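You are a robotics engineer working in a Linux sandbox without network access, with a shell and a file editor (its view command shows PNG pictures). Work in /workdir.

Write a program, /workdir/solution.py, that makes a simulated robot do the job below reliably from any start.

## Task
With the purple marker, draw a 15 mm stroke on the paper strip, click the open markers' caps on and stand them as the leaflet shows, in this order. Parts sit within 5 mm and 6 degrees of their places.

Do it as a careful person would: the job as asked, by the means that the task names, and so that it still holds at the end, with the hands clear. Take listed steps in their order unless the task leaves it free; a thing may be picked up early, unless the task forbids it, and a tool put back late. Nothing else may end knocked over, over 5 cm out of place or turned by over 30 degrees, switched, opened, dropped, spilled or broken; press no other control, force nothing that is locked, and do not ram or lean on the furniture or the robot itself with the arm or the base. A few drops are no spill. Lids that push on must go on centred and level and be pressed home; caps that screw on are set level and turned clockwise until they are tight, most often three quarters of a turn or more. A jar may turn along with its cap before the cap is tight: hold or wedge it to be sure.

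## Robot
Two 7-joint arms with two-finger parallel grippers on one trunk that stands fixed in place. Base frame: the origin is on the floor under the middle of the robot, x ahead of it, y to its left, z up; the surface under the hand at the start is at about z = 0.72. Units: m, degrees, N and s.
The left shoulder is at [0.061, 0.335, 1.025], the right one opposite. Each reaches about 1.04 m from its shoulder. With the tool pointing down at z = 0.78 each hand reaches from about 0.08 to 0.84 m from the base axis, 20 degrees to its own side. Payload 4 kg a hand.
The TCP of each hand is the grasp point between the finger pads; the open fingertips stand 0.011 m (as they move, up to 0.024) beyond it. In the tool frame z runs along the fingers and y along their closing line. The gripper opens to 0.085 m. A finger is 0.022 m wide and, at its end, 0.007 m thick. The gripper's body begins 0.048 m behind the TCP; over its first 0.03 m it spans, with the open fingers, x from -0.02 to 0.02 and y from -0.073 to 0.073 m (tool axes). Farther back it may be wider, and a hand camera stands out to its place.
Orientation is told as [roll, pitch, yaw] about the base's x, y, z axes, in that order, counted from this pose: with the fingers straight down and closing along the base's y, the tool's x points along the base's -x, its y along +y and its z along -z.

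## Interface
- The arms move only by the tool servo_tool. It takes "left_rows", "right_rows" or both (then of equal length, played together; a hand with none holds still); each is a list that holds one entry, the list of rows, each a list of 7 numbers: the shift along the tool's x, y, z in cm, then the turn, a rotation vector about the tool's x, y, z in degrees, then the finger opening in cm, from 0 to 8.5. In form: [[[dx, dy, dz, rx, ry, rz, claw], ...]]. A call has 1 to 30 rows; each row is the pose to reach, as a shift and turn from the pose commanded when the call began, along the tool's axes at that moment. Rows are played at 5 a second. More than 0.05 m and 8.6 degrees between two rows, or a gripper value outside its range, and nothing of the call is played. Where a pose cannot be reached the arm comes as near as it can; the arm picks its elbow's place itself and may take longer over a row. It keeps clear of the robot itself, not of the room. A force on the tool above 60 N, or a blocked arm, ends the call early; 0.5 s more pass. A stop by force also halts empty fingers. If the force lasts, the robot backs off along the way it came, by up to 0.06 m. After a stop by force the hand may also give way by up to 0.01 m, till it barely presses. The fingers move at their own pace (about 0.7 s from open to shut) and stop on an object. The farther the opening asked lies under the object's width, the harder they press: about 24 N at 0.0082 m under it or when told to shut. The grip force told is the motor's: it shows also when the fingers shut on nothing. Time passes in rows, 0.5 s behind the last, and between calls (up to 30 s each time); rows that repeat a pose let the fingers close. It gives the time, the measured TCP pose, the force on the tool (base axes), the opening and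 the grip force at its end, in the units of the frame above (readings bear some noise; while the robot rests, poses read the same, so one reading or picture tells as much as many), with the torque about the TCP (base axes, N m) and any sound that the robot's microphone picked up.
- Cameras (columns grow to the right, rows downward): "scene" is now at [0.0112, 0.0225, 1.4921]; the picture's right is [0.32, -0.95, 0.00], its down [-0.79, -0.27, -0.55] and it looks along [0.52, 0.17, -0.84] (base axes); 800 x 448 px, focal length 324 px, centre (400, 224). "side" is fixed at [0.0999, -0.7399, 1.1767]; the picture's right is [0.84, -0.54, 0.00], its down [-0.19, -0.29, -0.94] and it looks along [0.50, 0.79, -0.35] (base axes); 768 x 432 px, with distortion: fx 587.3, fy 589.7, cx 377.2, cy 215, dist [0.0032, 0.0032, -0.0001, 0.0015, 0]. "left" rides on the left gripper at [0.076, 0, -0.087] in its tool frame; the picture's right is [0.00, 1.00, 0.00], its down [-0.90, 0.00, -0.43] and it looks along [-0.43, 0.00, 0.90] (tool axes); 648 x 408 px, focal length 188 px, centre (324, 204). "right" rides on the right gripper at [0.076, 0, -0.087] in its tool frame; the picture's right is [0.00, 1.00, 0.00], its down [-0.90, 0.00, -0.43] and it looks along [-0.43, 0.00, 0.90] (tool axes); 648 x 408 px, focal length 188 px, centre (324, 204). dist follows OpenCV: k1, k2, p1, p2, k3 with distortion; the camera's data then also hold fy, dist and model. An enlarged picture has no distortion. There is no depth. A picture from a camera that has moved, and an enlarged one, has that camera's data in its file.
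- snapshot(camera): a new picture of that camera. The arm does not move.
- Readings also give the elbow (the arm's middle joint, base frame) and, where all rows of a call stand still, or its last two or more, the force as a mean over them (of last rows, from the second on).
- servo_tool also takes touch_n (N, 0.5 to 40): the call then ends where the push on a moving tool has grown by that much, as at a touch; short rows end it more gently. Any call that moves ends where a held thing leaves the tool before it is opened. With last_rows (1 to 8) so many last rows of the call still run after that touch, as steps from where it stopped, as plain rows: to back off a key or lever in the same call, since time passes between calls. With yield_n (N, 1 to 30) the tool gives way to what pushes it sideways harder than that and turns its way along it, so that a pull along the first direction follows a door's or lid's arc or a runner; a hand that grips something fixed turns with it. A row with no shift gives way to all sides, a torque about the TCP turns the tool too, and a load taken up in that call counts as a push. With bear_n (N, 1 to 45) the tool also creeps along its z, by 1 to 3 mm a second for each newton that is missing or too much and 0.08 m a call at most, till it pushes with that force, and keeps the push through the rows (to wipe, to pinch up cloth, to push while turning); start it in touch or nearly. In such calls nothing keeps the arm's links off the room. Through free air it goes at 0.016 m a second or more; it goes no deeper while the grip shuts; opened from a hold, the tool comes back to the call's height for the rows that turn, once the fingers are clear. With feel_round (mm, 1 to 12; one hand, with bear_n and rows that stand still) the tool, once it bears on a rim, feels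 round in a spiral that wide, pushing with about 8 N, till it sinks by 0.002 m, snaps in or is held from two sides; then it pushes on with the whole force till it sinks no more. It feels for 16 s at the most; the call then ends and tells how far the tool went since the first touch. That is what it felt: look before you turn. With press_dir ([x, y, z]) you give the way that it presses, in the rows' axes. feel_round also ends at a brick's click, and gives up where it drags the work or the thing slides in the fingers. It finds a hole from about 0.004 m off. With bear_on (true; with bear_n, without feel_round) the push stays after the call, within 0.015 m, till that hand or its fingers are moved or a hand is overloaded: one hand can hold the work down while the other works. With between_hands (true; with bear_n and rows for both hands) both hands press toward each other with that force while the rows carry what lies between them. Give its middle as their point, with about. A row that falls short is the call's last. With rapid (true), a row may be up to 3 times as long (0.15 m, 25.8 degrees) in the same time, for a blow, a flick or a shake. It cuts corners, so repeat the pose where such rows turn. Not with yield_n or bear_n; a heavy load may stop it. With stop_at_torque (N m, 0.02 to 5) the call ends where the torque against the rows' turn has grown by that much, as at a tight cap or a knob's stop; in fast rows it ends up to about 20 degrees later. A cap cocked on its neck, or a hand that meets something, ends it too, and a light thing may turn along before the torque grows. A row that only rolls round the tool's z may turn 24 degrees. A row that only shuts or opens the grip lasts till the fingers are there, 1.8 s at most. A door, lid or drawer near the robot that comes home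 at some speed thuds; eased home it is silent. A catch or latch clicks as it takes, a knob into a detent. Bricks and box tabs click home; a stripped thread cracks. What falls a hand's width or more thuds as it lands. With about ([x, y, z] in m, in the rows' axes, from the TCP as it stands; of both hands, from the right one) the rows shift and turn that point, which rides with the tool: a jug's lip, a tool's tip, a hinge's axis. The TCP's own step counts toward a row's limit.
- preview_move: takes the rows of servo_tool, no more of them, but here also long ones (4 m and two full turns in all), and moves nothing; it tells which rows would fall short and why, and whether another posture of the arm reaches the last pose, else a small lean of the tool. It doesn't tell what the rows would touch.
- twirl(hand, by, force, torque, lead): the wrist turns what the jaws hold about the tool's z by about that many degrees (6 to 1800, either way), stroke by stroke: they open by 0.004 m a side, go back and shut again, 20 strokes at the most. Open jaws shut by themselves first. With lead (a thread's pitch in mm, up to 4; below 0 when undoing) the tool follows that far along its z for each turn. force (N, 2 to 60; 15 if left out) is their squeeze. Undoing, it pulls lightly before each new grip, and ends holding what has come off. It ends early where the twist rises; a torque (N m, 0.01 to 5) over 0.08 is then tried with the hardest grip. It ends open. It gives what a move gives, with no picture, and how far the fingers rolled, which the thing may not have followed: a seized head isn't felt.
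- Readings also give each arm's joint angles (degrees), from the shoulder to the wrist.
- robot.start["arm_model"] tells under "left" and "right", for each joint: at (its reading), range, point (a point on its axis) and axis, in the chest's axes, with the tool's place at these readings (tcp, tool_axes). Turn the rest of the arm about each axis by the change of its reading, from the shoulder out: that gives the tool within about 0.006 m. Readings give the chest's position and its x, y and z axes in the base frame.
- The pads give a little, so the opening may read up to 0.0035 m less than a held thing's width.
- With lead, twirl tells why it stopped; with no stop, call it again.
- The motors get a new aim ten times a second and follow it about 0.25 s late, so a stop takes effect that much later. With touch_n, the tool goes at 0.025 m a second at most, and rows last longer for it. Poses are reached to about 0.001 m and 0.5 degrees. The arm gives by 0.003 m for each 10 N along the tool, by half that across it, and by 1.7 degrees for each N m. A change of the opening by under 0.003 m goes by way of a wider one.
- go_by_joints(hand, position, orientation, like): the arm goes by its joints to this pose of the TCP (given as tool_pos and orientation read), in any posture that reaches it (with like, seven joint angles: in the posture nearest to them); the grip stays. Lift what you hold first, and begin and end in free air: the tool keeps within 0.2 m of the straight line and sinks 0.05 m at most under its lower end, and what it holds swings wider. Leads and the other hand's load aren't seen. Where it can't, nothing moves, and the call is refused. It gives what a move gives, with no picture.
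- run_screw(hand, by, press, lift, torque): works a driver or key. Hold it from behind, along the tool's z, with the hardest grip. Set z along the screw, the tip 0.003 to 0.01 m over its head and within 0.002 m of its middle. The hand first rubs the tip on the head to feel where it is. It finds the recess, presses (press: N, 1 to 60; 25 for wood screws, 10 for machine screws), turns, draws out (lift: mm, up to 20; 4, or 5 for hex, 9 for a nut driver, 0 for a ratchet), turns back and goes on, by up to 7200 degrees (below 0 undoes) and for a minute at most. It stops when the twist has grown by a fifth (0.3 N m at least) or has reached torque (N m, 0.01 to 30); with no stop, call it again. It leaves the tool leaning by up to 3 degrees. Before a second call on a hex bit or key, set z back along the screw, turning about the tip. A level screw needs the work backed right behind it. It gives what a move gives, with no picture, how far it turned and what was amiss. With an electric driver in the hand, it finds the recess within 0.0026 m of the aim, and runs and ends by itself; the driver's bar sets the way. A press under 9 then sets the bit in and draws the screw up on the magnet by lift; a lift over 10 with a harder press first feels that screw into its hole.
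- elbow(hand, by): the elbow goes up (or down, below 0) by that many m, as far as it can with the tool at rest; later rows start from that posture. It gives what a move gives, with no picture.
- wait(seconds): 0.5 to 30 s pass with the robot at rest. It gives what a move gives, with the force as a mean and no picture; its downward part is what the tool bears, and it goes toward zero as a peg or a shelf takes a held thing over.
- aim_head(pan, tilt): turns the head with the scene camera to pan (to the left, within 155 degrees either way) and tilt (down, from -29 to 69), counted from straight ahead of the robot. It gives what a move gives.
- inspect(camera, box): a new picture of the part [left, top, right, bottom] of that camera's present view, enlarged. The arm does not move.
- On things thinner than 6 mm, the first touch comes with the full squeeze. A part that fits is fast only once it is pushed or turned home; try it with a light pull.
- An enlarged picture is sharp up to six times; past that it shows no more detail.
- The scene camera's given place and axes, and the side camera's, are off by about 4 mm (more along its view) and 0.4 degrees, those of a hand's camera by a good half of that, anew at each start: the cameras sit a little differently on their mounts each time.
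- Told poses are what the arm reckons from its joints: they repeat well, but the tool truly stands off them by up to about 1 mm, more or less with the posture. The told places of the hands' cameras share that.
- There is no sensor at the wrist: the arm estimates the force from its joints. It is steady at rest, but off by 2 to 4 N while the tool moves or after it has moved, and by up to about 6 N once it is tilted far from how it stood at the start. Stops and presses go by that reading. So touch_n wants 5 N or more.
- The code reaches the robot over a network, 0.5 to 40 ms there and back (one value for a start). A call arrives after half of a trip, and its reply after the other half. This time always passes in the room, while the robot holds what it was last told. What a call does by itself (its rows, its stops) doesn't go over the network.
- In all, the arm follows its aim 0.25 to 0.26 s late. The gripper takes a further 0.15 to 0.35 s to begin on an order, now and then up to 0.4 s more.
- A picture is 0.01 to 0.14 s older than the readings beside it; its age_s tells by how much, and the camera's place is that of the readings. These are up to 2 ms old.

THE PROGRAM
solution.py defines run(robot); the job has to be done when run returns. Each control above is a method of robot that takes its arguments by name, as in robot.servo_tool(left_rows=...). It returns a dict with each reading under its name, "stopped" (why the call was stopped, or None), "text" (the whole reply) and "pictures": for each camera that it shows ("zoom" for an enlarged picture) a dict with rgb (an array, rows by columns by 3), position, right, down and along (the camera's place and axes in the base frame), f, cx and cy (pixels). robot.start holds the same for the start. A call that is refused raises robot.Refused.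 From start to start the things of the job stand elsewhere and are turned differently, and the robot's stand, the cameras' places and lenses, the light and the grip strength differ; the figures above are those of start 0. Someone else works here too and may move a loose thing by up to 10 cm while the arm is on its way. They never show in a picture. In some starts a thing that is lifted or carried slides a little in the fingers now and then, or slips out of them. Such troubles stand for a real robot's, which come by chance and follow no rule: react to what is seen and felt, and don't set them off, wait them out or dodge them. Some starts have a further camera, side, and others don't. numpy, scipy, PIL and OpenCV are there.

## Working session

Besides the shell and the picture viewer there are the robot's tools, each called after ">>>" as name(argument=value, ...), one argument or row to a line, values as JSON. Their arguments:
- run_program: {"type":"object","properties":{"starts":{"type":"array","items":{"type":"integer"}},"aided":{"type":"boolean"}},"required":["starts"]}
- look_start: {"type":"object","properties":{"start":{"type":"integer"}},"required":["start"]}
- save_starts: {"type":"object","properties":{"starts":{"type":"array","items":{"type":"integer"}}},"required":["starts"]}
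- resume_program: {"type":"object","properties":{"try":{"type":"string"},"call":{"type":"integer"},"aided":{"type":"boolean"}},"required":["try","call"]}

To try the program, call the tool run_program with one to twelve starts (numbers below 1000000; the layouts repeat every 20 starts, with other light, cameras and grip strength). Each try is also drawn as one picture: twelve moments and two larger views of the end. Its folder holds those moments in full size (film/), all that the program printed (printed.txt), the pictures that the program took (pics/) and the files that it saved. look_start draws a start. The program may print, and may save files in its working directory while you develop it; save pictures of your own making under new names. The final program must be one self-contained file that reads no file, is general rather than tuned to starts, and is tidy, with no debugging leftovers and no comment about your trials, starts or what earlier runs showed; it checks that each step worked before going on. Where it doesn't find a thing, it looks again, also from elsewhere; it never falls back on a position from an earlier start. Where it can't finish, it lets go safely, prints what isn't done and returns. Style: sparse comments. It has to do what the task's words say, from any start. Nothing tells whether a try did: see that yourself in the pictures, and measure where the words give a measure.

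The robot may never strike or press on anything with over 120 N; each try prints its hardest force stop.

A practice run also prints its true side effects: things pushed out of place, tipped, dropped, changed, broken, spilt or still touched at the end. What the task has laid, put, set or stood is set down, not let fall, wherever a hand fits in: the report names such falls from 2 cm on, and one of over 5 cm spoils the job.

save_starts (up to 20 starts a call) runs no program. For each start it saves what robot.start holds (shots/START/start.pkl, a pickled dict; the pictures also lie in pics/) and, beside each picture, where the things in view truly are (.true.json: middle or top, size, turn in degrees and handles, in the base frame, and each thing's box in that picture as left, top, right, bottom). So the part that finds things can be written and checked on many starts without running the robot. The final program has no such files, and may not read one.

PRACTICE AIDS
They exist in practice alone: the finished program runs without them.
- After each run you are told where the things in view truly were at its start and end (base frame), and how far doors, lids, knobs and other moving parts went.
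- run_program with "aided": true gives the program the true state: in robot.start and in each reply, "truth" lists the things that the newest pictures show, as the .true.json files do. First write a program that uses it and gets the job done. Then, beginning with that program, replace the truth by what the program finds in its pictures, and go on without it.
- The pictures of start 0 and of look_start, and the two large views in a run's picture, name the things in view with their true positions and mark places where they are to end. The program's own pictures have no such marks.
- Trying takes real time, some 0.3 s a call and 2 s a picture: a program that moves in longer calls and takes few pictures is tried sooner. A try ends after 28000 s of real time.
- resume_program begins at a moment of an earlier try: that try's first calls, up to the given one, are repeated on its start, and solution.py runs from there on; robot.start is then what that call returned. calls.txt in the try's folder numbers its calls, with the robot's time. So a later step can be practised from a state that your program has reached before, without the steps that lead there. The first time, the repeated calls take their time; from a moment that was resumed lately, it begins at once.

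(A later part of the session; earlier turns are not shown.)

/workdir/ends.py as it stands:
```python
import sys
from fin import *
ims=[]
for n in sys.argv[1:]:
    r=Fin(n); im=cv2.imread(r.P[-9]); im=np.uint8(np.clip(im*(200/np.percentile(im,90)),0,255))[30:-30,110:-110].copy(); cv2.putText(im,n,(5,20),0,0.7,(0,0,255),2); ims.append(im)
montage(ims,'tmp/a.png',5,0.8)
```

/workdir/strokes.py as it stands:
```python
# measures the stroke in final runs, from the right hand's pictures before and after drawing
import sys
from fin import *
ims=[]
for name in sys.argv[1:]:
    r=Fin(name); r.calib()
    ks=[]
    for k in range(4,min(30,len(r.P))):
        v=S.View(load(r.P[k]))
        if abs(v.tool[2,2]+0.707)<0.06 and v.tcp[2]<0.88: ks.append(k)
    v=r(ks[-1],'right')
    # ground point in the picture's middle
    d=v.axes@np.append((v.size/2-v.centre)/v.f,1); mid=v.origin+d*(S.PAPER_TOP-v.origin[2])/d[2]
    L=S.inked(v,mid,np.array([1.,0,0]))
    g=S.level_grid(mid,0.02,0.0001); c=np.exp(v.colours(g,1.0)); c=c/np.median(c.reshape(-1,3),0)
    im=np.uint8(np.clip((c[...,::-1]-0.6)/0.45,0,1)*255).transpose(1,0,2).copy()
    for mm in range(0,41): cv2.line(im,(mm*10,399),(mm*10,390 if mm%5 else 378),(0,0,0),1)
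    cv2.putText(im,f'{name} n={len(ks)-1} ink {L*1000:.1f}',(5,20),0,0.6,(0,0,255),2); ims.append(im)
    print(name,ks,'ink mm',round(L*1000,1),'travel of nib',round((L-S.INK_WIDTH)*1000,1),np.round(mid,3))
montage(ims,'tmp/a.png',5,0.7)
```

View /workdir/tmp/a.png

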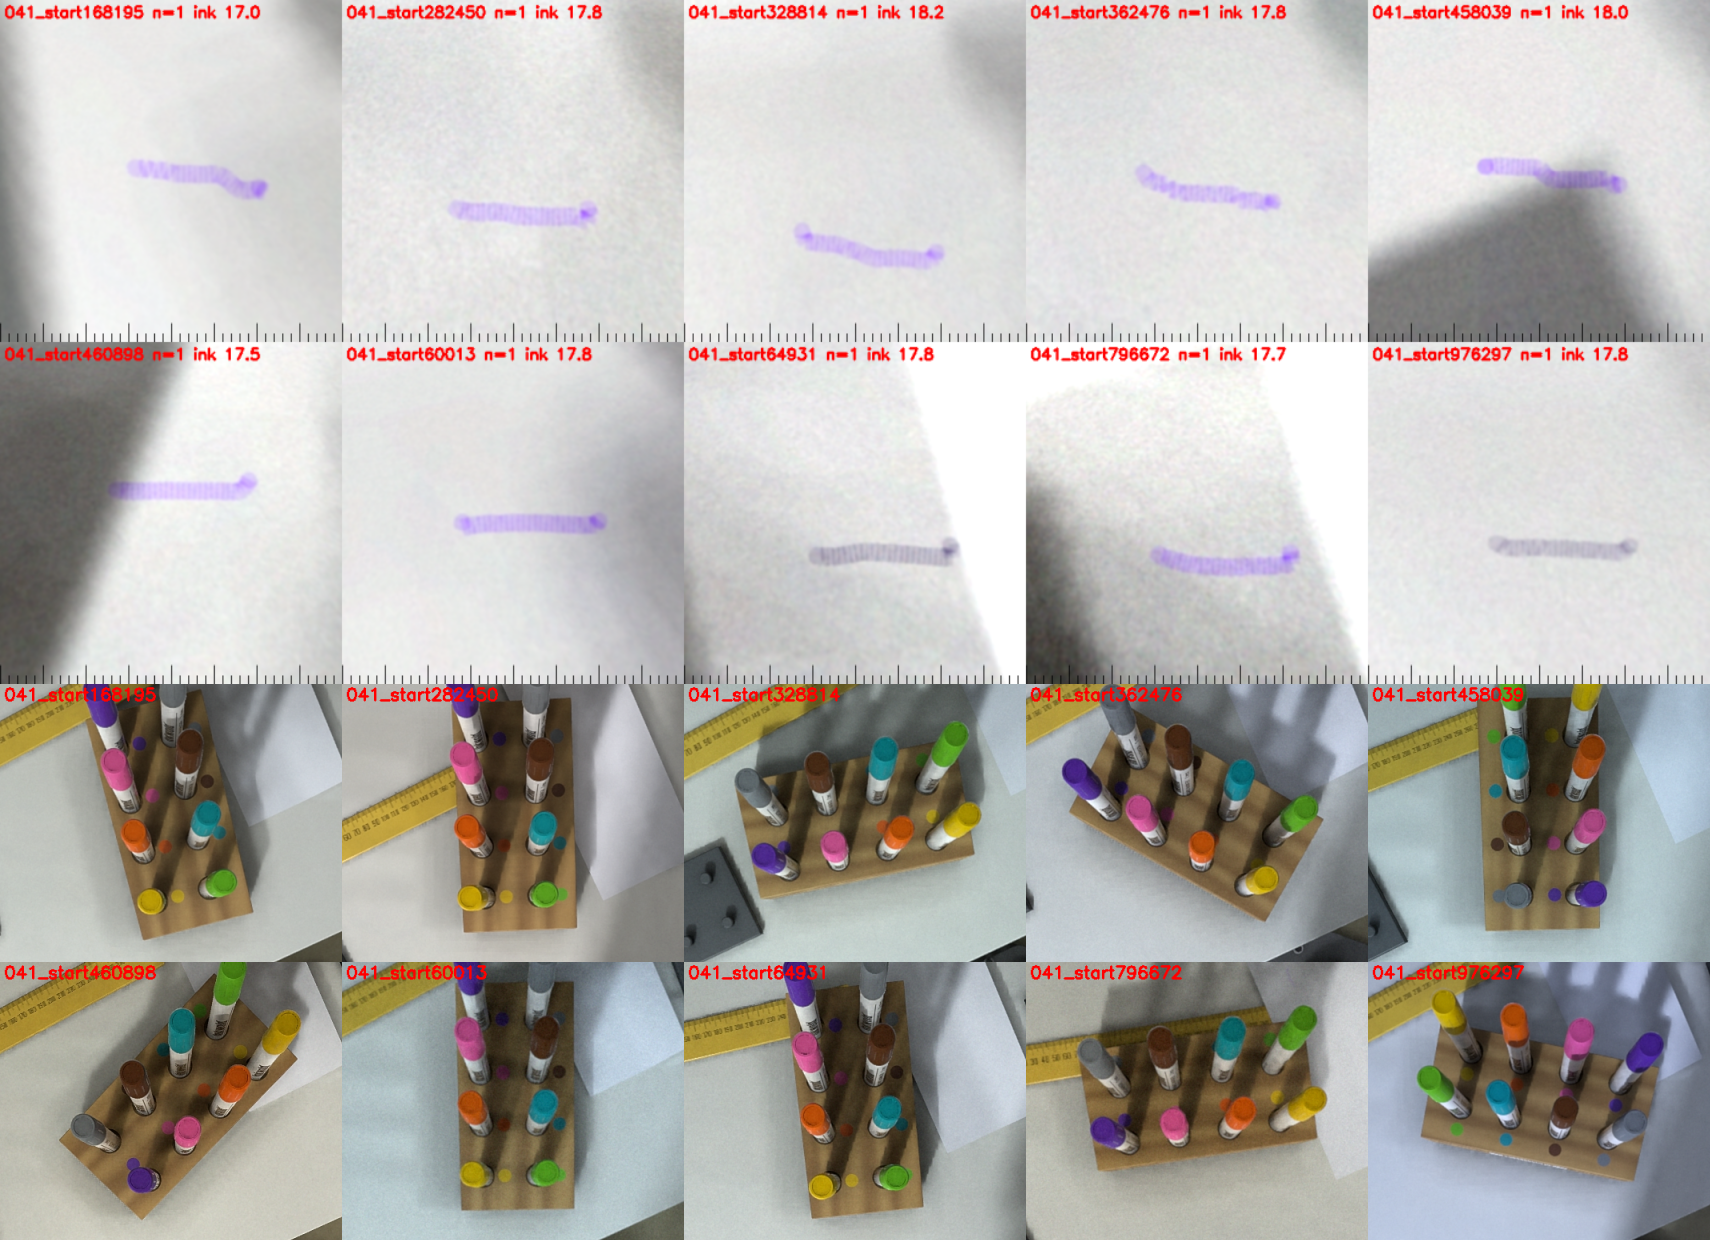

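>>> run_program(
  starts=[631540,185261,903382,377023,259844,812605,549166,694487,135728,986309],
)

```text
start 631540: the program ran to its end; ended at 1377 s after 760 calls; force stops 0; side effects: none; picture: runs/042_start631540/film.png
truly, at the start (base frame, m): purple marker middle [0.485, -0.075, 0.738], turned -94.0 degrees; paper strip middle [0.625, 0.072, 0.724], its own corners [[0.476, 0.118, 0.722], [0.477, 0.024, 0.736], [0.774, 0.028, 0.733], [0.773, 0.123, 0.721]], 100% lying open; bamboo stand middle [0.54, 0.195, 0.743], turned -87.0 degrees; yellow marker middle [0.479, -0.168, 0.738], turned -94.0 degrees; orange marker middle [0.488, -0.013, 0.738], turned -93.0 degrees; pink marker middle [0.475, -0.23, 0.738], turned -94.0 degrees; lime marker middle [0.481, -0.137, 0.738], turned -94.0 degrees; teal marker middle [0.487, -0.044, 0.738], turned -94.0 degrees; brown marker middle [0.477, -0.197, 0.738], turned -94.0 degrees; grey marker middle [0.483, -0.106, 0.738], turned -93.0 degrees; yellow marker cap middle [0.516, 0.467, 0.745], turned -94.0 degrees; orange marker cap middle [0.558, 0.423, 0.745], turned -94.0 degrees; pink marker cap middle [0.521, 0.551, 0.745], turned -94.0 degrees; purple marker cap middle [0.563, 0.507, 0.745], turned -94.0 degrees; lime marker cap middle [0.514, 0.426, 0.745], turned -94.0 degrees; teal marker cap middle [0.565, 0.549, 0.745], turned -94.0 degrees
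truly, at the end (base frame, m): purple marker middle [0.572, 0.134, 0.794], turned 32.0 degrees; paper strip middle [0.625, 0.072, 0.724], its own corners [[0.476, 0.118, 0.722], [0.478, 0.024, 0.736], [0.775, 0.028, 0.733], [0.773, 0.123, 0.721]], 100% lying open; bamboo stand middle [0.54, 0.195, 0.743], turned -87.0 degrees; yellow marker middle [0.567, 0.259, 0.794], turned 33.0 degrees; orange marker middle [0.568, 0.217, 0.794], turned -15.0 degrees; pink marker middle [0.57, 0.175, 0.794], turned 11.0 degrees; lime marker middle [0.521, 0.258, 0.794], turned 8.0 degrees; teal marker middle [0.522, 0.215, 0.794], turned -15.0 degrees; brown marker middle [0.525, 0.174, 0.794], turned -37.0 degrees; grey marker middle [0.526, 0.131, 0.794], turned -12.0 degrees; yellow marker cap middle [0.567, 0.259, 0.849], turned -93.0 degrees; orange marker cap middle [0.568, 0.217, 0.849], turned -94.0 degrees; pink marker cap middle [0.57, 0.175, 0.849], turned -91.0 degrees; purple marker cap middle [0.572, 0.134, 0.849], turned -93.0 degrees; lime marker cap middle [0.521, 0.258, 0.849], turned -96.0 degrees; teal marker cap middle [0.522, 0.215, 0.849], turned -119.0 degrees
All done.

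start 185261: the program ran to its end; ended at 1289 s after 758 calls; force stops 0; side effects: none; picture: runs/042_start185261/film.png
truly, at the start (base frame, m): purple marker middle [0.566, -0.268, 0.738], turned -94.0 degrees; paper strip middle [0.725, -0.128, 0.724], its own corners [[0.576, -0.082, 0.722], [0.578, -0.175, 0.739], [0.869, -0.168, 0.747], [0.872, -0.077, 0.727]], 100% lying open; bamboo stand middle [0.624, 0.001, 0.743], turned 99.0 degrees; yellow marker middle [0.558, -0.361, 0.738], turned -94.0 degrees; orange marker middle [0.57, -0.206, 0.738], turned -94.0 degrees; pink marker middle [0.553, -0.423, 0.738], turned -95.0 degrees; lime marker middle [0.561, -0.33, 0.738], turned -95.0 degrees; teal marker middle [0.568, -0.237, 0.738], turned -95.0 degrees; brown marker middle [0.556, -0.39, 0.738], turned -94.0 degrees; grey marker middle [0.563, -0.299, 0.738], turned -94.0 degrees; yellow marker cap middle [0.606, 0.274, 0.745], turned -94.0 degrees; orange marker cap middle [0.647, 0.228, 0.745], turned -94.0 degrees; pink marker cap middle [0.613, 0.357, 0.745], turned -94.0 degrees; purple marker cap middle [0.653, 0.312, 0.745], turned -94.0 degrees; lime marker cap middle [0.603, 0.232, 0.745], turned -94.0 degrees; teal marker cap middle [0.657, 0.354, 0.745], turned -94.0 degrees
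truly, at the end (base frame, m): purple marker middle [0.585, 0.059, 0.794], turned 7.0 degrees; paper strip middle [0.725, -0.128, 0.724], its own corners [[0.576, -0.083, 0.722], [0.579, -0.176, 0.74], [0.869, -0.167, 0.748], [0.873, -0.076, 0.727]], 100% lying open; bamboo stand middle [0.624, 0.001, 0.743], turned 99.0 degrees; yellow marker middle [0.604, -0.066, 0.794], turned 34.0 degrees; orange marker middle [0.599, -0.025, 0.794], turned -14.0 degrees; pink marker middle [0.591, 0.018, 0.794], turned -37.0 degrees; lime marker middle [0.65, -0.059, 0.794], turned 8.0 degrees; teal marker middle [0.645, -0.017, 0.794], turned 9.0 degrees; brown marker middle [0.638, 0.025, 0.794], turned -36.0 degrees; grey marker middle [0.631, 0.066, 0.794], turned -14.0 degrees; yellow marker cap middle [0.604, -0.066, 0.849], turned -92.0 degrees; orange marker cap middle [0.599, -0.025, 0.849], turned -92.0 degrees; pink marker cap middle [0.591, 0.018, 0.849], turned -140.0 degrees; purple marker cap middle [0.585, 0.059, 0.849], turned -119.0 degrees; lime marker cap middle [0.65, -0.059, 0.849], turned -96.0 degrees; teal marker cap middle [0.645, -0.017, 0.849], turned -92.0 degrees
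All done.

start 903382: the program ran to its end; ended at 1289 s after 771 calls; force stops 0; side effects: none; picture: runs/042_start903382/film.png
truly, at the start (base frame, m): purple marker middle [0.528, -0.128, 0.738], turned -94.0 degrees; paper strip middle [0.676, 0.077, 0.724], its own corners [[0.53, 0.13, 0.722], [0.526, 0.036, 0.735], [0.822, 0.029, 0.746], [0.826, 0.119, 0.72]], 100% lying open; bamboo stand middle [0.615, 0.212, 0.743], turned 173.0 degrees; yellow marker middle [0.522, -0.221, 0.738], turned -94.0 degrees; orange marker middle [0.532, -0.066, 0.738], turned -94.0 degrees; pink marker middle [0.518, -0.283, 0.738], turned -94.0 degrees; lime marker middle [0.524, -0.19, 0.738], turned -94.0 degrees; teal marker middle [0.53, -0.097, 0.738], turned -94.0 degrees; brown marker middle [0.52, -0.25, 0.738], turned -94.0 degrees; grey marker middle [0.526, -0.159, 0.738], turned -94.0 degrees; yellow marker cap middle [0.562, 0.414, 0.745], turned -94.0 degrees; orange marker cap middle [0.603, 0.369, 0.745], turned -94.0 degrees; pink marker cap middle [0.568, 0.498, 0.745], turned -94.0 degrees; purple marker cap middle [0.609, 0.453, 0.745], turned -94.0 degrees; lime marker cap middle [0.56, 0.372, 0.745], turned -94.0 degrees; teal marker cap middle [0.612, 0.495, 0.745], turned -94.0 degrees
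truly, at the end (base frame, m): purple marker middle [0.549, 0.191, 0.794], turned 29.0 degrees; paper strip middle [0.677, 0.08, 0.724], its own corners [[0.534, 0.141, 0.722], [0.525, 0.048, 0.735], [0.821, 0.023, 0.743], [0.83, 0.115, 0.72]], 100% lying open; bamboo stand middle [0.615, 0.212, 0.743], turned 173.0 degrees; yellow marker middle [0.674, 0.176, 0.794], turned 32.0 degrees; orange marker middle [0.632, 0.181, 0.794], turned -13.0 degrees; pink marker middle [0.591, 0.187, 0.794], turned 7.0 degrees; lime marker middle [0.68, 0.221, 0.794], turned 33.0 degrees; teal marker middle [0.638, 0.227, 0.794], turned 10.0 degrees; brown marker middle [0.596, 0.231, 0.794], turned -37.0 degrees; grey marker middle [0.554, 0.236, 0.794], turned -15.0 degrees; yellow marker cap middle [0.674, 0.176, 0.85], turned -89.0 degrees; orange marker cap middle [0.632, 0.181, 0.85], turned -95.0 degrees; pink marker cap middle [0.591, 0.187, 0.849], turned -94.0 degrees; purple marker cap middle [0.549, 0.191, 0.849], turned -99.0 degrees; lime marker cap middle [0.679, 0.221, 0.85], turned -73.0 degrees; teal marker cap middle [0.638, 0.227, 0.85], turned -92.0 degrees
All done.

start 377023: the program ran to its end; ended at 1258 s after 735 calls; force stops 0; side effects: none; picture: runs/042_start377023/film.png
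truly, at the start (base frame, m): purple marker middle [0.539, -0.126, 0.738], turned -89.0 degrees; paper strip middle [0.676, 0.023, 0.726], its own corners [[0.526, 0.066, 0.723], [0.529, -0.026, 0.744], [0.826, -0.02, 0.734], [0.822, 0.075, 0.72]], 100% lying open; bamboo stand middle [0.656, 0.123, 0.745], turned -52.0 degrees; yellow marker middle [0.54, -0.219, 0.738], turned -89.0 degrees; orange marker middle [0.539, -0.064, 0.738], turned -89.0 degrees; pink marker middle [0.541, -0.281, 0.738], turned -89.0 degrees; lime marker middle [0.54, -0.188, 0.738], turned -89.0 degrees; teal marker middle [0.539, -0.095, 0.738], turned -89.0 degrees; brown marker middle [0.541, -0.248, 0.738], turned -89.0 degrees; grey marker middle [0.54, -0.157, 0.738], turned -89.0 degrees; yellow marker cap middle [0.532, 0.417, 0.745], turned -89.0 degrees; orange marker cap middle [0.577, 0.376, 0.745], turned -89.0 degrees; pink marker cap middle [0.531, 0.501, 0.745], turned -89.0 degrees; purple marker cap middle [0.576, 0.46, 0.745], turned -89.0 degrees; lime marker cap middle [0.533, 0.375, 0.745], turned -89.0 degrees; teal marker cap middle [0.575, 0.502, 0.745], turned -89.0 degrees
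truly, at the end (base frame, m): purple marker middle [0.716, 0.093, 0.796], turned 32.0 degrees; paper strip middle [0.676, 0.023, 0.726], its own corners [[0.526, 0.066, 0.723], [0.53, -0.026, 0.744], [0.826, -0.019, 0.733], [0.823, 0.076, 0.72]], 100% lying open; bamboo stand middle [0.656, 0.123, 0.745], turned -52.0 degrees; yellow marker middle [0.639, 0.192, 0.794], turned 33.0 degrees; orange marker middle [0.665, 0.159, 0.795], turned -12.0 degrees; pink marker middle [0.691, 0.126, 0.796], turned -13.0 degrees; lime marker middle [0.604, 0.164, 0.794], turned 7.0 degrees; teal marker middle [0.629, 0.13, 0.795], turned 33.0 degrees; brown marker middle [0.655, 0.097, 0.796], turned -34.0 degrees; grey marker middle [0.68, 0.064, 0.796], turned -13.0 degrees; yellow marker cap middle [0.639, 0.193, 0.849], turned -88.0 degrees; orange marker cap middle [0.665, 0.16, 0.85], turned -87.0 degrees; pink marker cap middle [0.69, 0.126, 0.851], turned -110.0 degrees; purple marker cap middle [0.716, 0.093, 0.852], turned -88.0 degrees; lime marker cap middle [0.604, 0.165, 0.85], turned -95.0 degrees; teal marker cap middle [0.628, 0.131, 0.85], turned -80.0 degrees
All done.

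start 259844: the program ran to its end; ended at 1335 s after 746 calls; force stops 0; side effects: none; picture: runs/042_start259844/film.png
truly, at the start (base frame, m): purple marker middle [0.512, -0.195, 0.738], turned -93.0 degrees; paper strip middle [0.675, -0.027, 0.724], its own corners [[0.526, 0.019, 0.72], [0.527, -0.074, 0.738], [0.824, -0.072, 0.733], [0.823, 0.023, 0.72]], 100% lying open; bamboo stand middle [0.635, 0.141, 0.745], turned 50.0 degrees; yellow marker middle [0.508, -0.288, 0.738], turned -93.0 degrees; orange marker middle [0.515, -0.133, 0.738], turned -93.0 degrees; pink marker middle [0.505, -0.35, 0.738], turned -93.0 degrees; lime marker middle [0.51, -0.257, 0.738], turned -93.0 degrees; teal marker middle [0.514, -0.164, 0.738], turned -93.0 degrees; brown marker middle [0.507, -0.318, 0.738], turned -93.0 degrees; grey marker middle [0.511, -0.226, 0.738], turned -93.0 degrees; yellow marker cap middle [0.535, 0.348, 0.745], turned -93.0 degrees; orange marker cap middle [0.578, 0.304, 0.745], turned -93.0 degrees; pink marker cap middle [0.539, 0.431, 0.745], turned -93.0 degrees; purple marker cap middle [0.581, 0.387, 0.745], turned -93.0 degrees; lime marker cap middle [0.534, 0.306, 0.745], turned -93.0 degrees; teal marker cap middle [0.583, 0.429, 0.745], turned -93.0 degrees
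truly, at the end (base frame, m): purple marker middle [0.652, 0.207, 0.796], turned 31.0 degrees; paper strip middle [0.675, -0.028, 0.724], its own corners [[0.526, 0.018, 0.72], [0.527, -0.075, 0.738], [0.824, -0.073, 0.733], [0.823, 0.022, 0.72]], 100% lying open; bamboo stand middle [0.635, 0.141, 0.745], turned 50.0 degrees; yellow marker middle [0.57, 0.111, 0.794], turned 32.0 degrees; orange marker middle [0.598, 0.143, 0.795], turned -14.0 degrees; pink marker middle [0.625, 0.175, 0.795], turned 9.0 degrees; lime marker middle [0.605, 0.082, 0.795], turned 10.0 degrees; teal marker middle [0.633, 0.114, 0.795], turned 7.0 degrees; brown marker middle [0.66, 0.146, 0.796], turned -36.0 degrees; grey marker middle [0.687, 0.178, 0.796], turned -14.0 degrees; yellow marker cap middle [0.569, 0.111, 0.849], turned -92.0 degrees; orange marker cap middle [0.597, 0.143, 0.85], turned -93.0 degrees; pink marker cap middle [0.624, 0.175, 0.851], turned -91.0 degrees; purple marker cap middle [0.651, 0.207, 0.851], turned -93.0 degrees; lime marker cap middle [0.604, 0.081, 0.85], turned -94.0 degrees; teal marker cap middle [0.632, 0.114, 0.85], turned -94.0 degrees
All done.

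start 812605: the program ran to its end; ended at 1278 s after 743 calls; force stops 0; side effects: none; picture: runs/042_start812605/film.png
truly, at the start (base frame, m): purple marker middle [0.508, -0.132, 0.738], turned -92.0 degrees; paper strip middle [0.675, 0.023, 0.724], its own corners [[0.526, 0.069, 0.72], [0.527, -0.024, 0.738], [0.824, -0.022, 0.733], [0.823, 0.073, 0.72]], 100% lying open; bamboo stand middle [0.561, 0.176, 0.743], turned 109.0 degrees; yellow marker middle [0.505, -0.225, 0.738], turned -92.0 degrees; orange marker middle [0.511, -0.07, 0.738], turned -92.0 degrees; pink marker middle [0.502, -0.287, 0.738], turned -92.0 degrees; lime marker middle [0.506, -0.194, 0.738], turned -92.0 degrees; teal marker middle [0.51, -0.101, 0.738], turned -92.0 degrees; brown marker middle [0.503, -0.255, 0.738], turned -92.0 degrees; grey marker middle [0.507, -0.163, 0.738], turned -92.0 degrees; yellow marker cap middle [0.529, 0.411, 0.745], turned -92.0 degrees; orange marker cap middle [0.571, 0.367, 0.745], turned -92.0 degrees; pink marker cap middle [0.532, 0.495, 0.745], turned -92.0 degrees; purple marker cap middle [0.574, 0.451, 0.745], turned -92.0 degrees; lime marker cap middle [0.527, 0.369, 0.745], turned -92.0 degrees; teal marker cap middle [0.576, 0.493, 0.745], turned -92.0 degrees
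truly, at the end (base frame, m): purple marker middle [0.513, 0.225, 0.794], turned 31.0 degrees; paper strip middle [0.675, 0.022, 0.724], its own corners [[0.526, 0.068, 0.72], [0.527, -0.025, 0.738], [0.824, -0.023, 0.733], [0.823, 0.071, 0.72]], 100% lying open; bamboo stand middle [0.561, 0.176, 0.743], turned 109.0 degrees; yellow marker middle [0.554, 0.107, 0.794], turned 33.0 degrees; orange marker middle [0.541, 0.146, 0.794], turned -15.0 degrees; pink marker middle [0.526, 0.185, 0.794], turned 8.0 degrees; lime marker middle [0.598, 0.122, 0.794], turned 10.0 degrees; teal marker middle [0.584, 0.162, 0.794], turned 10.0 degrees; brown marker middle [0.57, 0.201, 0.794], turned -38.0 degrees; grey marker middle [0.556, 0.241, 0.794], turned -14.0 degrees; yellow marker cap middle [0.554, 0.107, 0.849], turned -98.0 degrees; orange marker cap middle [0.541, 0.146, 0.849], turned -90.0 degrees; pink marker cap middle [0.526, 0.185, 0.849], turned -90.0 degrees; purple marker cap middle [0.513, 0.225, 0.849], turned -91.0 degrees; lime marker cap middle [0.598, 0.122, 0.849], turned -84.0 degrees; teal marker cap middle [0.584, 0.162, 0.849], turned -91.0 degrees
All done.

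start 549166: the program ran to its end; ended at 1333 s after 772 calls; force stops 0; side effects: none; picture: runs/042_start549166/film.png
truly, at the start (base frame, m): purple marker middle [0.529, -0.279, 0.738], turned -90.0 degrees; paper strip middle [0.675, -0.078, 0.728], its own corners [[0.526, -0.034, 0.724], [0.536, -0.114, 0.769], [0.824, -0.12, 0.742], [0.821, -0.026, 0.724]], 96% lying open; bamboo stand middle [0.628, -0.004, 0.743], turned 104.0 degrees; yellow marker middle [0.528, -0.372, 0.738], turned -90.0 degrees; orange marker middle [0.529, -0.217, 0.738], turned -90.0 degrees; pink marker middle [0.528, -0.434, 0.738], turned -90.0 degrees; lime marker middle [0.529, -0.341, 0.738], turned -90.0 degrees; teal marker middle [0.529, -0.248, 0.738], turned -90.0 degrees; brown marker middle [0.528, -0.402, 0.738], turned -90.0 degrees; grey marker middle [0.529, -0.31, 0.738], turned -90.0 degrees; yellow marker cap middle [0.529, 0.264, 0.745], turned -90.0 degrees; orange marker cap middle [0.573, 0.222, 0.745], turned -90.0 degrees; pink marker cap middle [0.53, 0.348, 0.745], turned -90.0 degrees; purple marker cap middle [0.573, 0.306, 0.745], turned -90.0 degrees; lime marker cap middle [0.529, 0.222, 0.745], turned -90.0 degrees; teal marker cap middle [0.574, 0.348, 0.745], turned -90.0 degrees
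truly, at the end (base frame, m): purple marker middle [0.585, 0.051, 0.794], turned 31.0 degrees; paper strip middle [0.667, -0.083, 0.731], its own corners [[0.528, -0.04, 0.767], [0.569, -0.113, 0.804], [0.81, -0.13, 0.73], [0.809, -0.034, 0.723]], 89% lying open; bamboo stand middle [0.629, -0.003, 0.743], turned 105.0 degrees; yellow marker middle [0.617, -0.071, 0.794], turned 32.0 degrees; orange marker middle [0.606, -0.031, 0.794], turned -58.0 degrees; pink marker middle [0.595, 0.011, 0.794], turned 10.0 degrees; lime marker middle [0.661, -0.06, 0.794], turned 32.0 degrees; teal marker middle [0.651, -0.018, 0.794], turned 9.0 degrees; brown marker middle [0.64, 0.021, 0.794], turned -36.0 degrees; grey marker middle [0.628, 0.063, 0.794], turned -15.0 degrees; yellow marker cap middle [0.616, -0.071, 0.849], turned -89.0 degrees; orange marker cap middle [0.605, -0.031, 0.849], turned -137.0 degrees; pink marker cap middle [0.595, 0.01, 0.849], turned -88.0 degrees; purple marker cap middle [0.584, 0.051, 0.849], turned -91.0 degrees; lime marker cap middle [0.661, -0.06, 0.85], turned -67.0 degrees; teal marker cap middle [0.65, -0.018, 0.85], turned -91.0 degrees
All done.

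start 694487: the program ran to its end; ended at 1305 s after 732 calls; force stops 0; side effects: none; picture: runs/042_start694487/film.png
truly, at the start (base frame, m): purple marker middle [0.572, -0.124, 0.738], turned -86.0 degrees; paper strip middle [0.675, 0.023, 0.724], its own corners [[0.526, 0.069, 0.72], [0.527, -0.024, 0.738], [0.824, -0.022, 0.733], [0.823, 0.073, 0.72]], 100% lying open; bamboo stand middle [0.629, 0.192, 0.745], turned -174.0 degrees; yellow marker middle [0.578, -0.217, 0.738], turned -86.0 degrees; orange marker middle [0.568, -0.062, 0.738], turned -86.0 degrees; pink marker middle [0.582, -0.279, 0.738], turned -86.0 degrees; lime marker middle [0.576, -0.186, 0.738], turned -86.0 degrees; teal marker middle [0.57, -0.093, 0.738], turned -86.0 degrees; brown marker middle [0.58, -0.246, 0.738], turned -86.0 degrees; grey marker middle [0.574, -0.155, 0.738], turned -86.0 degrees; yellow marker cap middle [0.537, 0.418, 0.745], turned -86.0 degrees; orange marker cap middle [0.583, 0.379, 0.745], turned -86.0 degrees; pink marker cap middle [0.532, 0.502, 0.745], turned -86.0 degrees; purple marker cap middle [0.578, 0.463, 0.745], turned -86.0 degrees; lime marker cap middle [0.539, 0.376, 0.745], turned -86.0 degrees; teal marker cap middle [0.576, 0.505, 0.745], turned -86.0 degrees
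truly, at the end (base frame, m): purple marker middle [0.568, 0.155, 0.794], turned 33.0 degrees; paper strip middle [0.675, 0.022, 0.724], its own corners [[0.526, 0.068, 0.72], [0.527, -0.025, 0.738], [0.824, -0.023, 0.733], [0.823, 0.072, 0.72]], 100% lying open; bamboo stand middle [0.629, 0.192, 0.745], turned -174.0 degrees; yellow marker middle [0.694, 0.171, 0.796], turned 32.0 degrees; orange marker middle [0.652, 0.164, 0.796], turned -15.0 degrees; pink marker middle [0.61, 0.16, 0.795], turned 8.0 degrees; lime marker middle [0.689, 0.216, 0.796], turned 9.0 degrees; teal marker middle [0.647, 0.21, 0.796], turned 37.0 degrees; brown marker middle [0.605, 0.206, 0.795], turned -35.0 degrees; grey marker middle [0.563, 0.201, 0.794], turned -15.0 degrees; yellow marker cap middle [0.693, 0.17, 0.852], turned -82.0 degrees; orange marker cap middle [0.651, 0.164, 0.851], turned -83.0 degrees; pink marker cap middle [0.609, 0.16, 0.85], turned -87.0 degrees; purple marker cap middle [0.567, 0.155, 0.849], turned -83.0 degrees; lime marker cap middle [0.688, 0.216, 0.852], turned -85.0 degrees; teal marker cap middle [0.646, 0.21, 0.851], turned -87.0 degrees
All done.

start 135728: the program ran to its end; ended at 1384 s after 748 calls; force stops 0; side effects: none; picture: runs/042_start135728/film.png
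truly, at the start (base frame, m): purple marker middle [0.443, -0.237, 0.738], turned -90.0 degrees; paper strip middle [0.575, -0.077, 0.724], its own corners [[0.426, -0.032, 0.722], [0.427, -0.126, 0.735], [0.724, -0.122, 0.732], [0.723, -0.027, 0.721]], 100% lying open; bamboo stand middle [0.467, 0.003, 0.743], turned -137.0 degrees; yellow marker middle [0.442, -0.33, 0.738], turned -90.0 degrees; orange marker middle [0.443, -0.175, 0.738], turned -90.0 degrees; pink marker middle [0.442, -0.392, 0.738], turned -90.0 degrees; lime marker middle [0.442, -0.299, 0.738], turned -90.0 degrees; teal marker middle [0.443, -0.206, 0.738], turned -90.0 degrees; brown marker middle [0.442, -0.359, 0.738], turned -90.0 degrees; grey marker middle [0.442, -0.268, 0.738], turned -90.0 degrees; yellow marker cap middle [0.444, 0.307, 0.745], turned -90.0 degrees; orange marker cap middle [0.487, 0.264, 0.745], turned -90.0 degrees; pink marker cap middle [0.444, 0.391, 0.745], turned -90.0 degrees; purple marker cap middle [0.488, 0.348, 0.745], turned -90.0 degrees; lime marker cap middle [0.443, 0.265, 0.745], turned -90.0 degrees; teal marker cap middle [0.488, 0.39, 0.745], turned -90.0 degrees
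truly, at the end (base frame, m): purple marker middle [0.441, -0.061, 0.794], turned 10.0 degrees; paper strip middle [0.575, -0.077, 0.724], its own corners [[0.426, -0.032, 0.722], [0.428, -0.126, 0.736], [0.725, -0.122, 0.732], [0.723, -0.026, 0.721]], 100% lying open; bamboo stand middle [0.467, 0.003, 0.743], turned -137.0 degrees; yellow marker middle [0.533, 0.024, 0.794], turned 30.0 degrees; orange marker middle [0.502, -0.004, 0.794], turned -13.0 degrees; pink marker middle [0.471, -0.034, 0.794], turned 8.0 degrees; lime marker middle [0.5, 0.058, 0.794], turned 11.0 degrees; teal marker middle [0.471, 0.03, 0.794], turned 9.0 degrees; brown marker middle [0.44, 0.001, 0.794], turned -36.0 degrees; grey marker middle [0.409, -0.029, 0.794], turned -14.0 degrees; yellow marker cap middle [0.533, 0.024, 0.849], turned -92.0 degrees; orange marker cap middle [0.502, -0.004, 0.849], turned -88.0 degrees; pink marker cap middle [0.471, -0.034, 0.849], turned -90.0 degrees; purple marker cap middle [0.441, -0.061, 0.849], turned -112.0 degrees; lime marker cap middle [0.5, 0.058, 0.849], turned -85.0 degrees; teal marker cap middle [0.471, 0.03, 0.849], turned -90.0 degrees
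All done.

start 986309: the program ran to its end; ended at 1282 s after 765 calls; force stops 0; side effects: none; picture: runs/042_start986309/film.png
truly, at the start (base frame, m): purple marker middle [0.593, -0.213, 0.738], turned -91.0 degrees; paper strip middle [0.715, -0.023, 0.724], its own corners [[0.569, 0.031, 0.722], [0.565, -0.063, 0.735], [0.861, -0.067, 0.75], [0.866, 0.02, 0.72]], 100% lying open; bamboo stand middle [0.691, 0.163, 0.745], turned -9.0 degrees; yellow marker middle [0.591, -0.306, 0.738], turned -91.0 degrees; orange marker middle [0.594, -0.151, 0.738], turned -91.0 degrees; pink marker middle [0.59, -0.368, 0.738], turned -91.0 degrees; lime marker middle [0.592, -0.275, 0.738], turned -91.0 degrees; teal marker middle [0.594, -0.182, 0.738], turned -91.0 degrees; brown marker middle [0.591, -0.335, 0.738], turned -91.0 degrees; grey marker middle [0.593, -0.244, 0.738], turned -91.0 degrees; yellow marker cap middle [0.601, 0.331, 0.745], turned -91.0 degrees; orange marker cap middle [0.645, 0.288, 0.745], turned -91.0 degrees; pink marker cap middle [0.603, 0.415, 0.745], turned -91.0 degrees; purple marker cap middle [0.646, 0.372, 0.745], turned -91.0 degrees; lime marker cap middle [0.601, 0.289, 0.745], turned -91.0 degrees; teal marker cap middle [0.647, 0.414, 0.745], turned -91.0 degrees
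truly, at the end (base frame, m): purple marker middle [0.757, 0.182, 0.796], turned 31.0 degrees; paper strip middle [0.715, -0.022, 0.724], its own corners [[0.568, 0.031, 0.722], [0.565, -0.063, 0.735], [0.86, -0.067, 0.749], [0.865, 0.02, 0.72]], 100% lying open; bamboo stand middle [0.691, 0.163, 0.745], turned -9.0 degrees; yellow marker middle [0.633, 0.203, 0.794], turned 32.0 degrees; orange marker middle [0.674, 0.196, 0.795], turned -11.0 degrees; pink marker middle [0.716, 0.189, 0.795], turned 9.0 degrees; lime marker middle [0.625, 0.158, 0.794], turned 33.0 degrees; teal marker middle [0.667, 0.151, 0.795], turned 10.0 degrees; brown marker middle [0.708, 0.144, 0.796], turned -57.0 degrees; grey marker middle [0.749, 0.137, 0.796], turned -13.0 degrees; yellow marker cap middle [0.632, 0.204, 0.849], turned -87.0 degrees; orange marker cap middle [0.674, 0.197, 0.85], turned -89.0 degrees; pink marker cap middle [0.715, 0.19, 0.851], turned -93.0 degrees; purple marker cap middle [0.756, 0.183, 0.851], turned -93.0 degrees; lime marker cap middle [0.624, 0.158, 0.85], turned -66.0 degrees; teal marker cap middle [0.666, 0.152, 0.85], turned -90.0 degrees
All done.
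```

```bash
cd /workdir; cmp solution.py keep/final_041.py && echo same; N="$(ls runs | grep -E '^042_')"; echo "$N"; timeout 200 python3 strokes.py $N; cp tmp/a.png tmp/b.png; timeout 200 python3 ends.py $N; ls -la tmp/a.png tmp/b.png
```

```text
same
042_start135728
042_start185261
042_start259844
042_start377023
042_start549166
042_start631540
042_start694487
042_start812605
042_start903382
042_start986309
042_start135728 [12, 13] ink mm 18.1 travel of nib 16.3 [ 0.696 -0.055  0.721]
042_start185261 [12, 13] ink mm 17.1 travel of nib 15.3 [ 0.756 -0.109  0.721]
042_start259844 [12, 13] ink mm 19.4 travel of nib 17.6 [ 0.706 -0.006  0.721]
042_start377023 [12, 13] ink mm 19.6 travel of nib 17.8 [0.553 0.037 0.721]
042_start549166 [12, 13] ink mm 17.4 travel of nib 15.6 [ 0.752 -0.054  0.721]
042_start631540 [12, 13] ink mm 17.3 travel of nib 15.5 [0.652 0.092 0.721]
042_start694487 [12, 13] ink mm 17.7 travel of nib 15.9 [0.705 0.041 0.721]
042_start812605 [12, 13] ink mm 17.9 travel of nib 16.1 [0.707 0.044 0.721]
042_start903382 [12, 13, 14] ink mm 17.3 travel of nib 15.5 [0.74  0.088 0.721]
042_start986309 [12, 13, 14] ink mm 18.3 travel of nib 16.5 [0.742 0.002 0.721]
-rw-r--r-- 1 agent agent 1420602 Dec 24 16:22 tmp/a.png
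-rw-r--r-- 1 agent agent  858815 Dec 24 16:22 tmp/b.png
```

View /workdir/tmp/b.png

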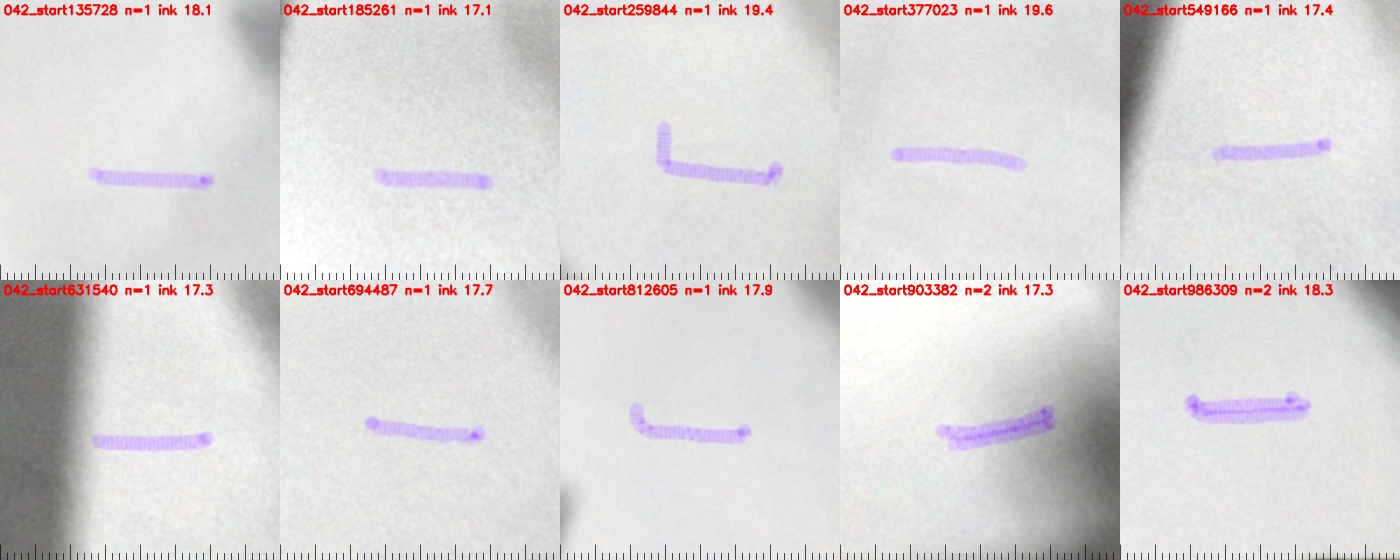

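View /workdir/tmp/a.png

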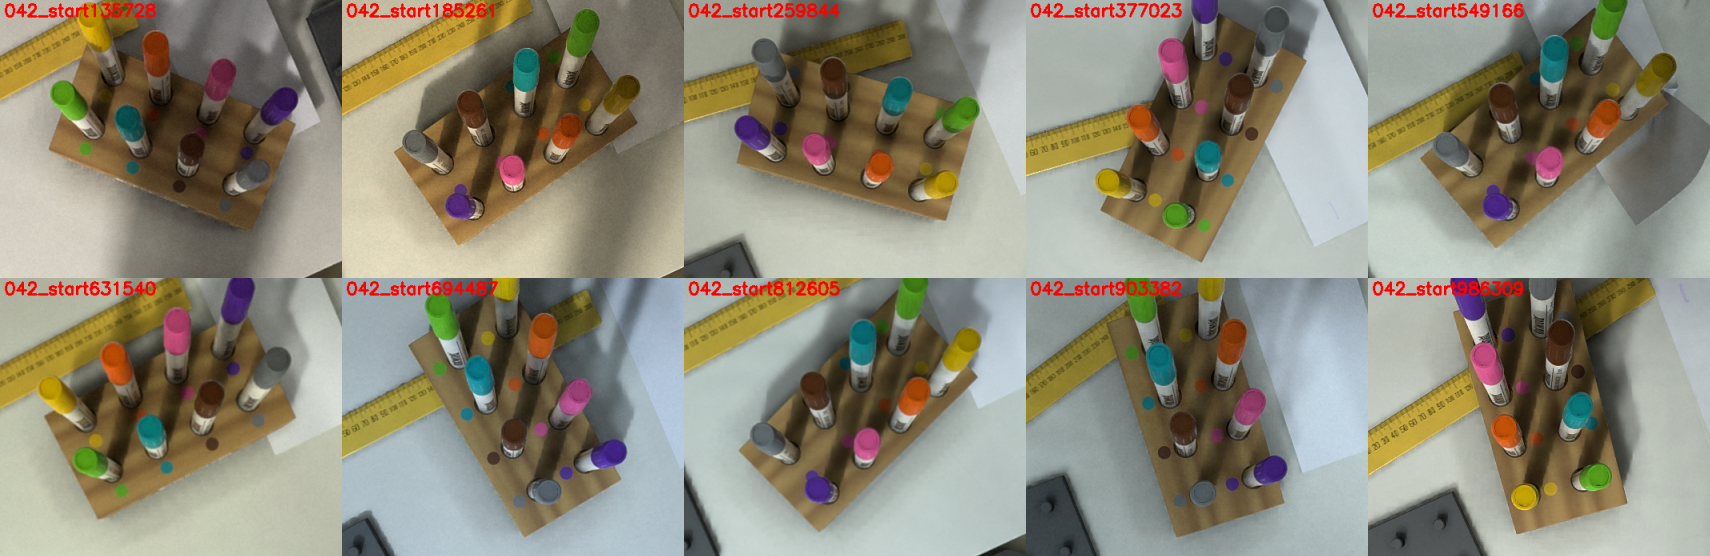

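```bash
cd /workdir; cat strokes.py; for s in 903382 986309 259844 377023; do echo "== $s"; cat runs/042_start$s/printed.txt; done; wc -l solution.py; grep -n "open(\|pickle\|np.load\|imwrite\|truth" solution.py
```

```text
# measures the stroke in final runs, from the right hand's pictures before and after drawing
import sys
from fin import *
ims=[]
for name in sys.argv[1:]:
    r=Fin(name); r.calib()
    ks=[]
    for k in range(4,min(30,len(r.P))):
        v=S.View(load(r.P[k]))
        if abs(v.tool[2,2]+0.707)<0.06 and v.tcp[2]<0.88: ks.append(k)
    v=r(ks[-1],'right')
    # ground point in the picture's middle
    d=v.axes@np.append((v.size/2-v.centre)/v.f,1); mid=v.origin+d*(S.PAPER_TOP-v.origin[2])/d[2]
    L=S.inked(v,mid,np.array([1.,0,0]))
    g=S.level_grid(mid,0.02,0.0001); c=np.exp(v.colours(g,1.0)); c=c/np.median(c.reshape(-1,3),0)
    im=np.uint8(np.clip((c[...,::-1]-0.6)/0.45,0,1)*255).transpose(1,0,2).copy()
    for mm in range(0,41): cv2.line(im,(mm*10,399),(mm*10,390 if mm%5 else 378),(0,0,0),1)
    cv2.putText(im,f'{name} n={len(ks)-1} ink {L*1000:.1f}',(5,20),0,0.6,(0,0,255),2); ims.append(im)
    print(name,ks,'ink mm',round(L*1000,1),'travel of nib',round((L-S.INK_WIDTH)*1000,1),np.round(mid,3))
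montage(ims,'tmp/a.png',5,0.7)
== 903382
All done.
== 986309
All done.
== 259844
All done.
== 377023
All done.
1266 solution.py
```

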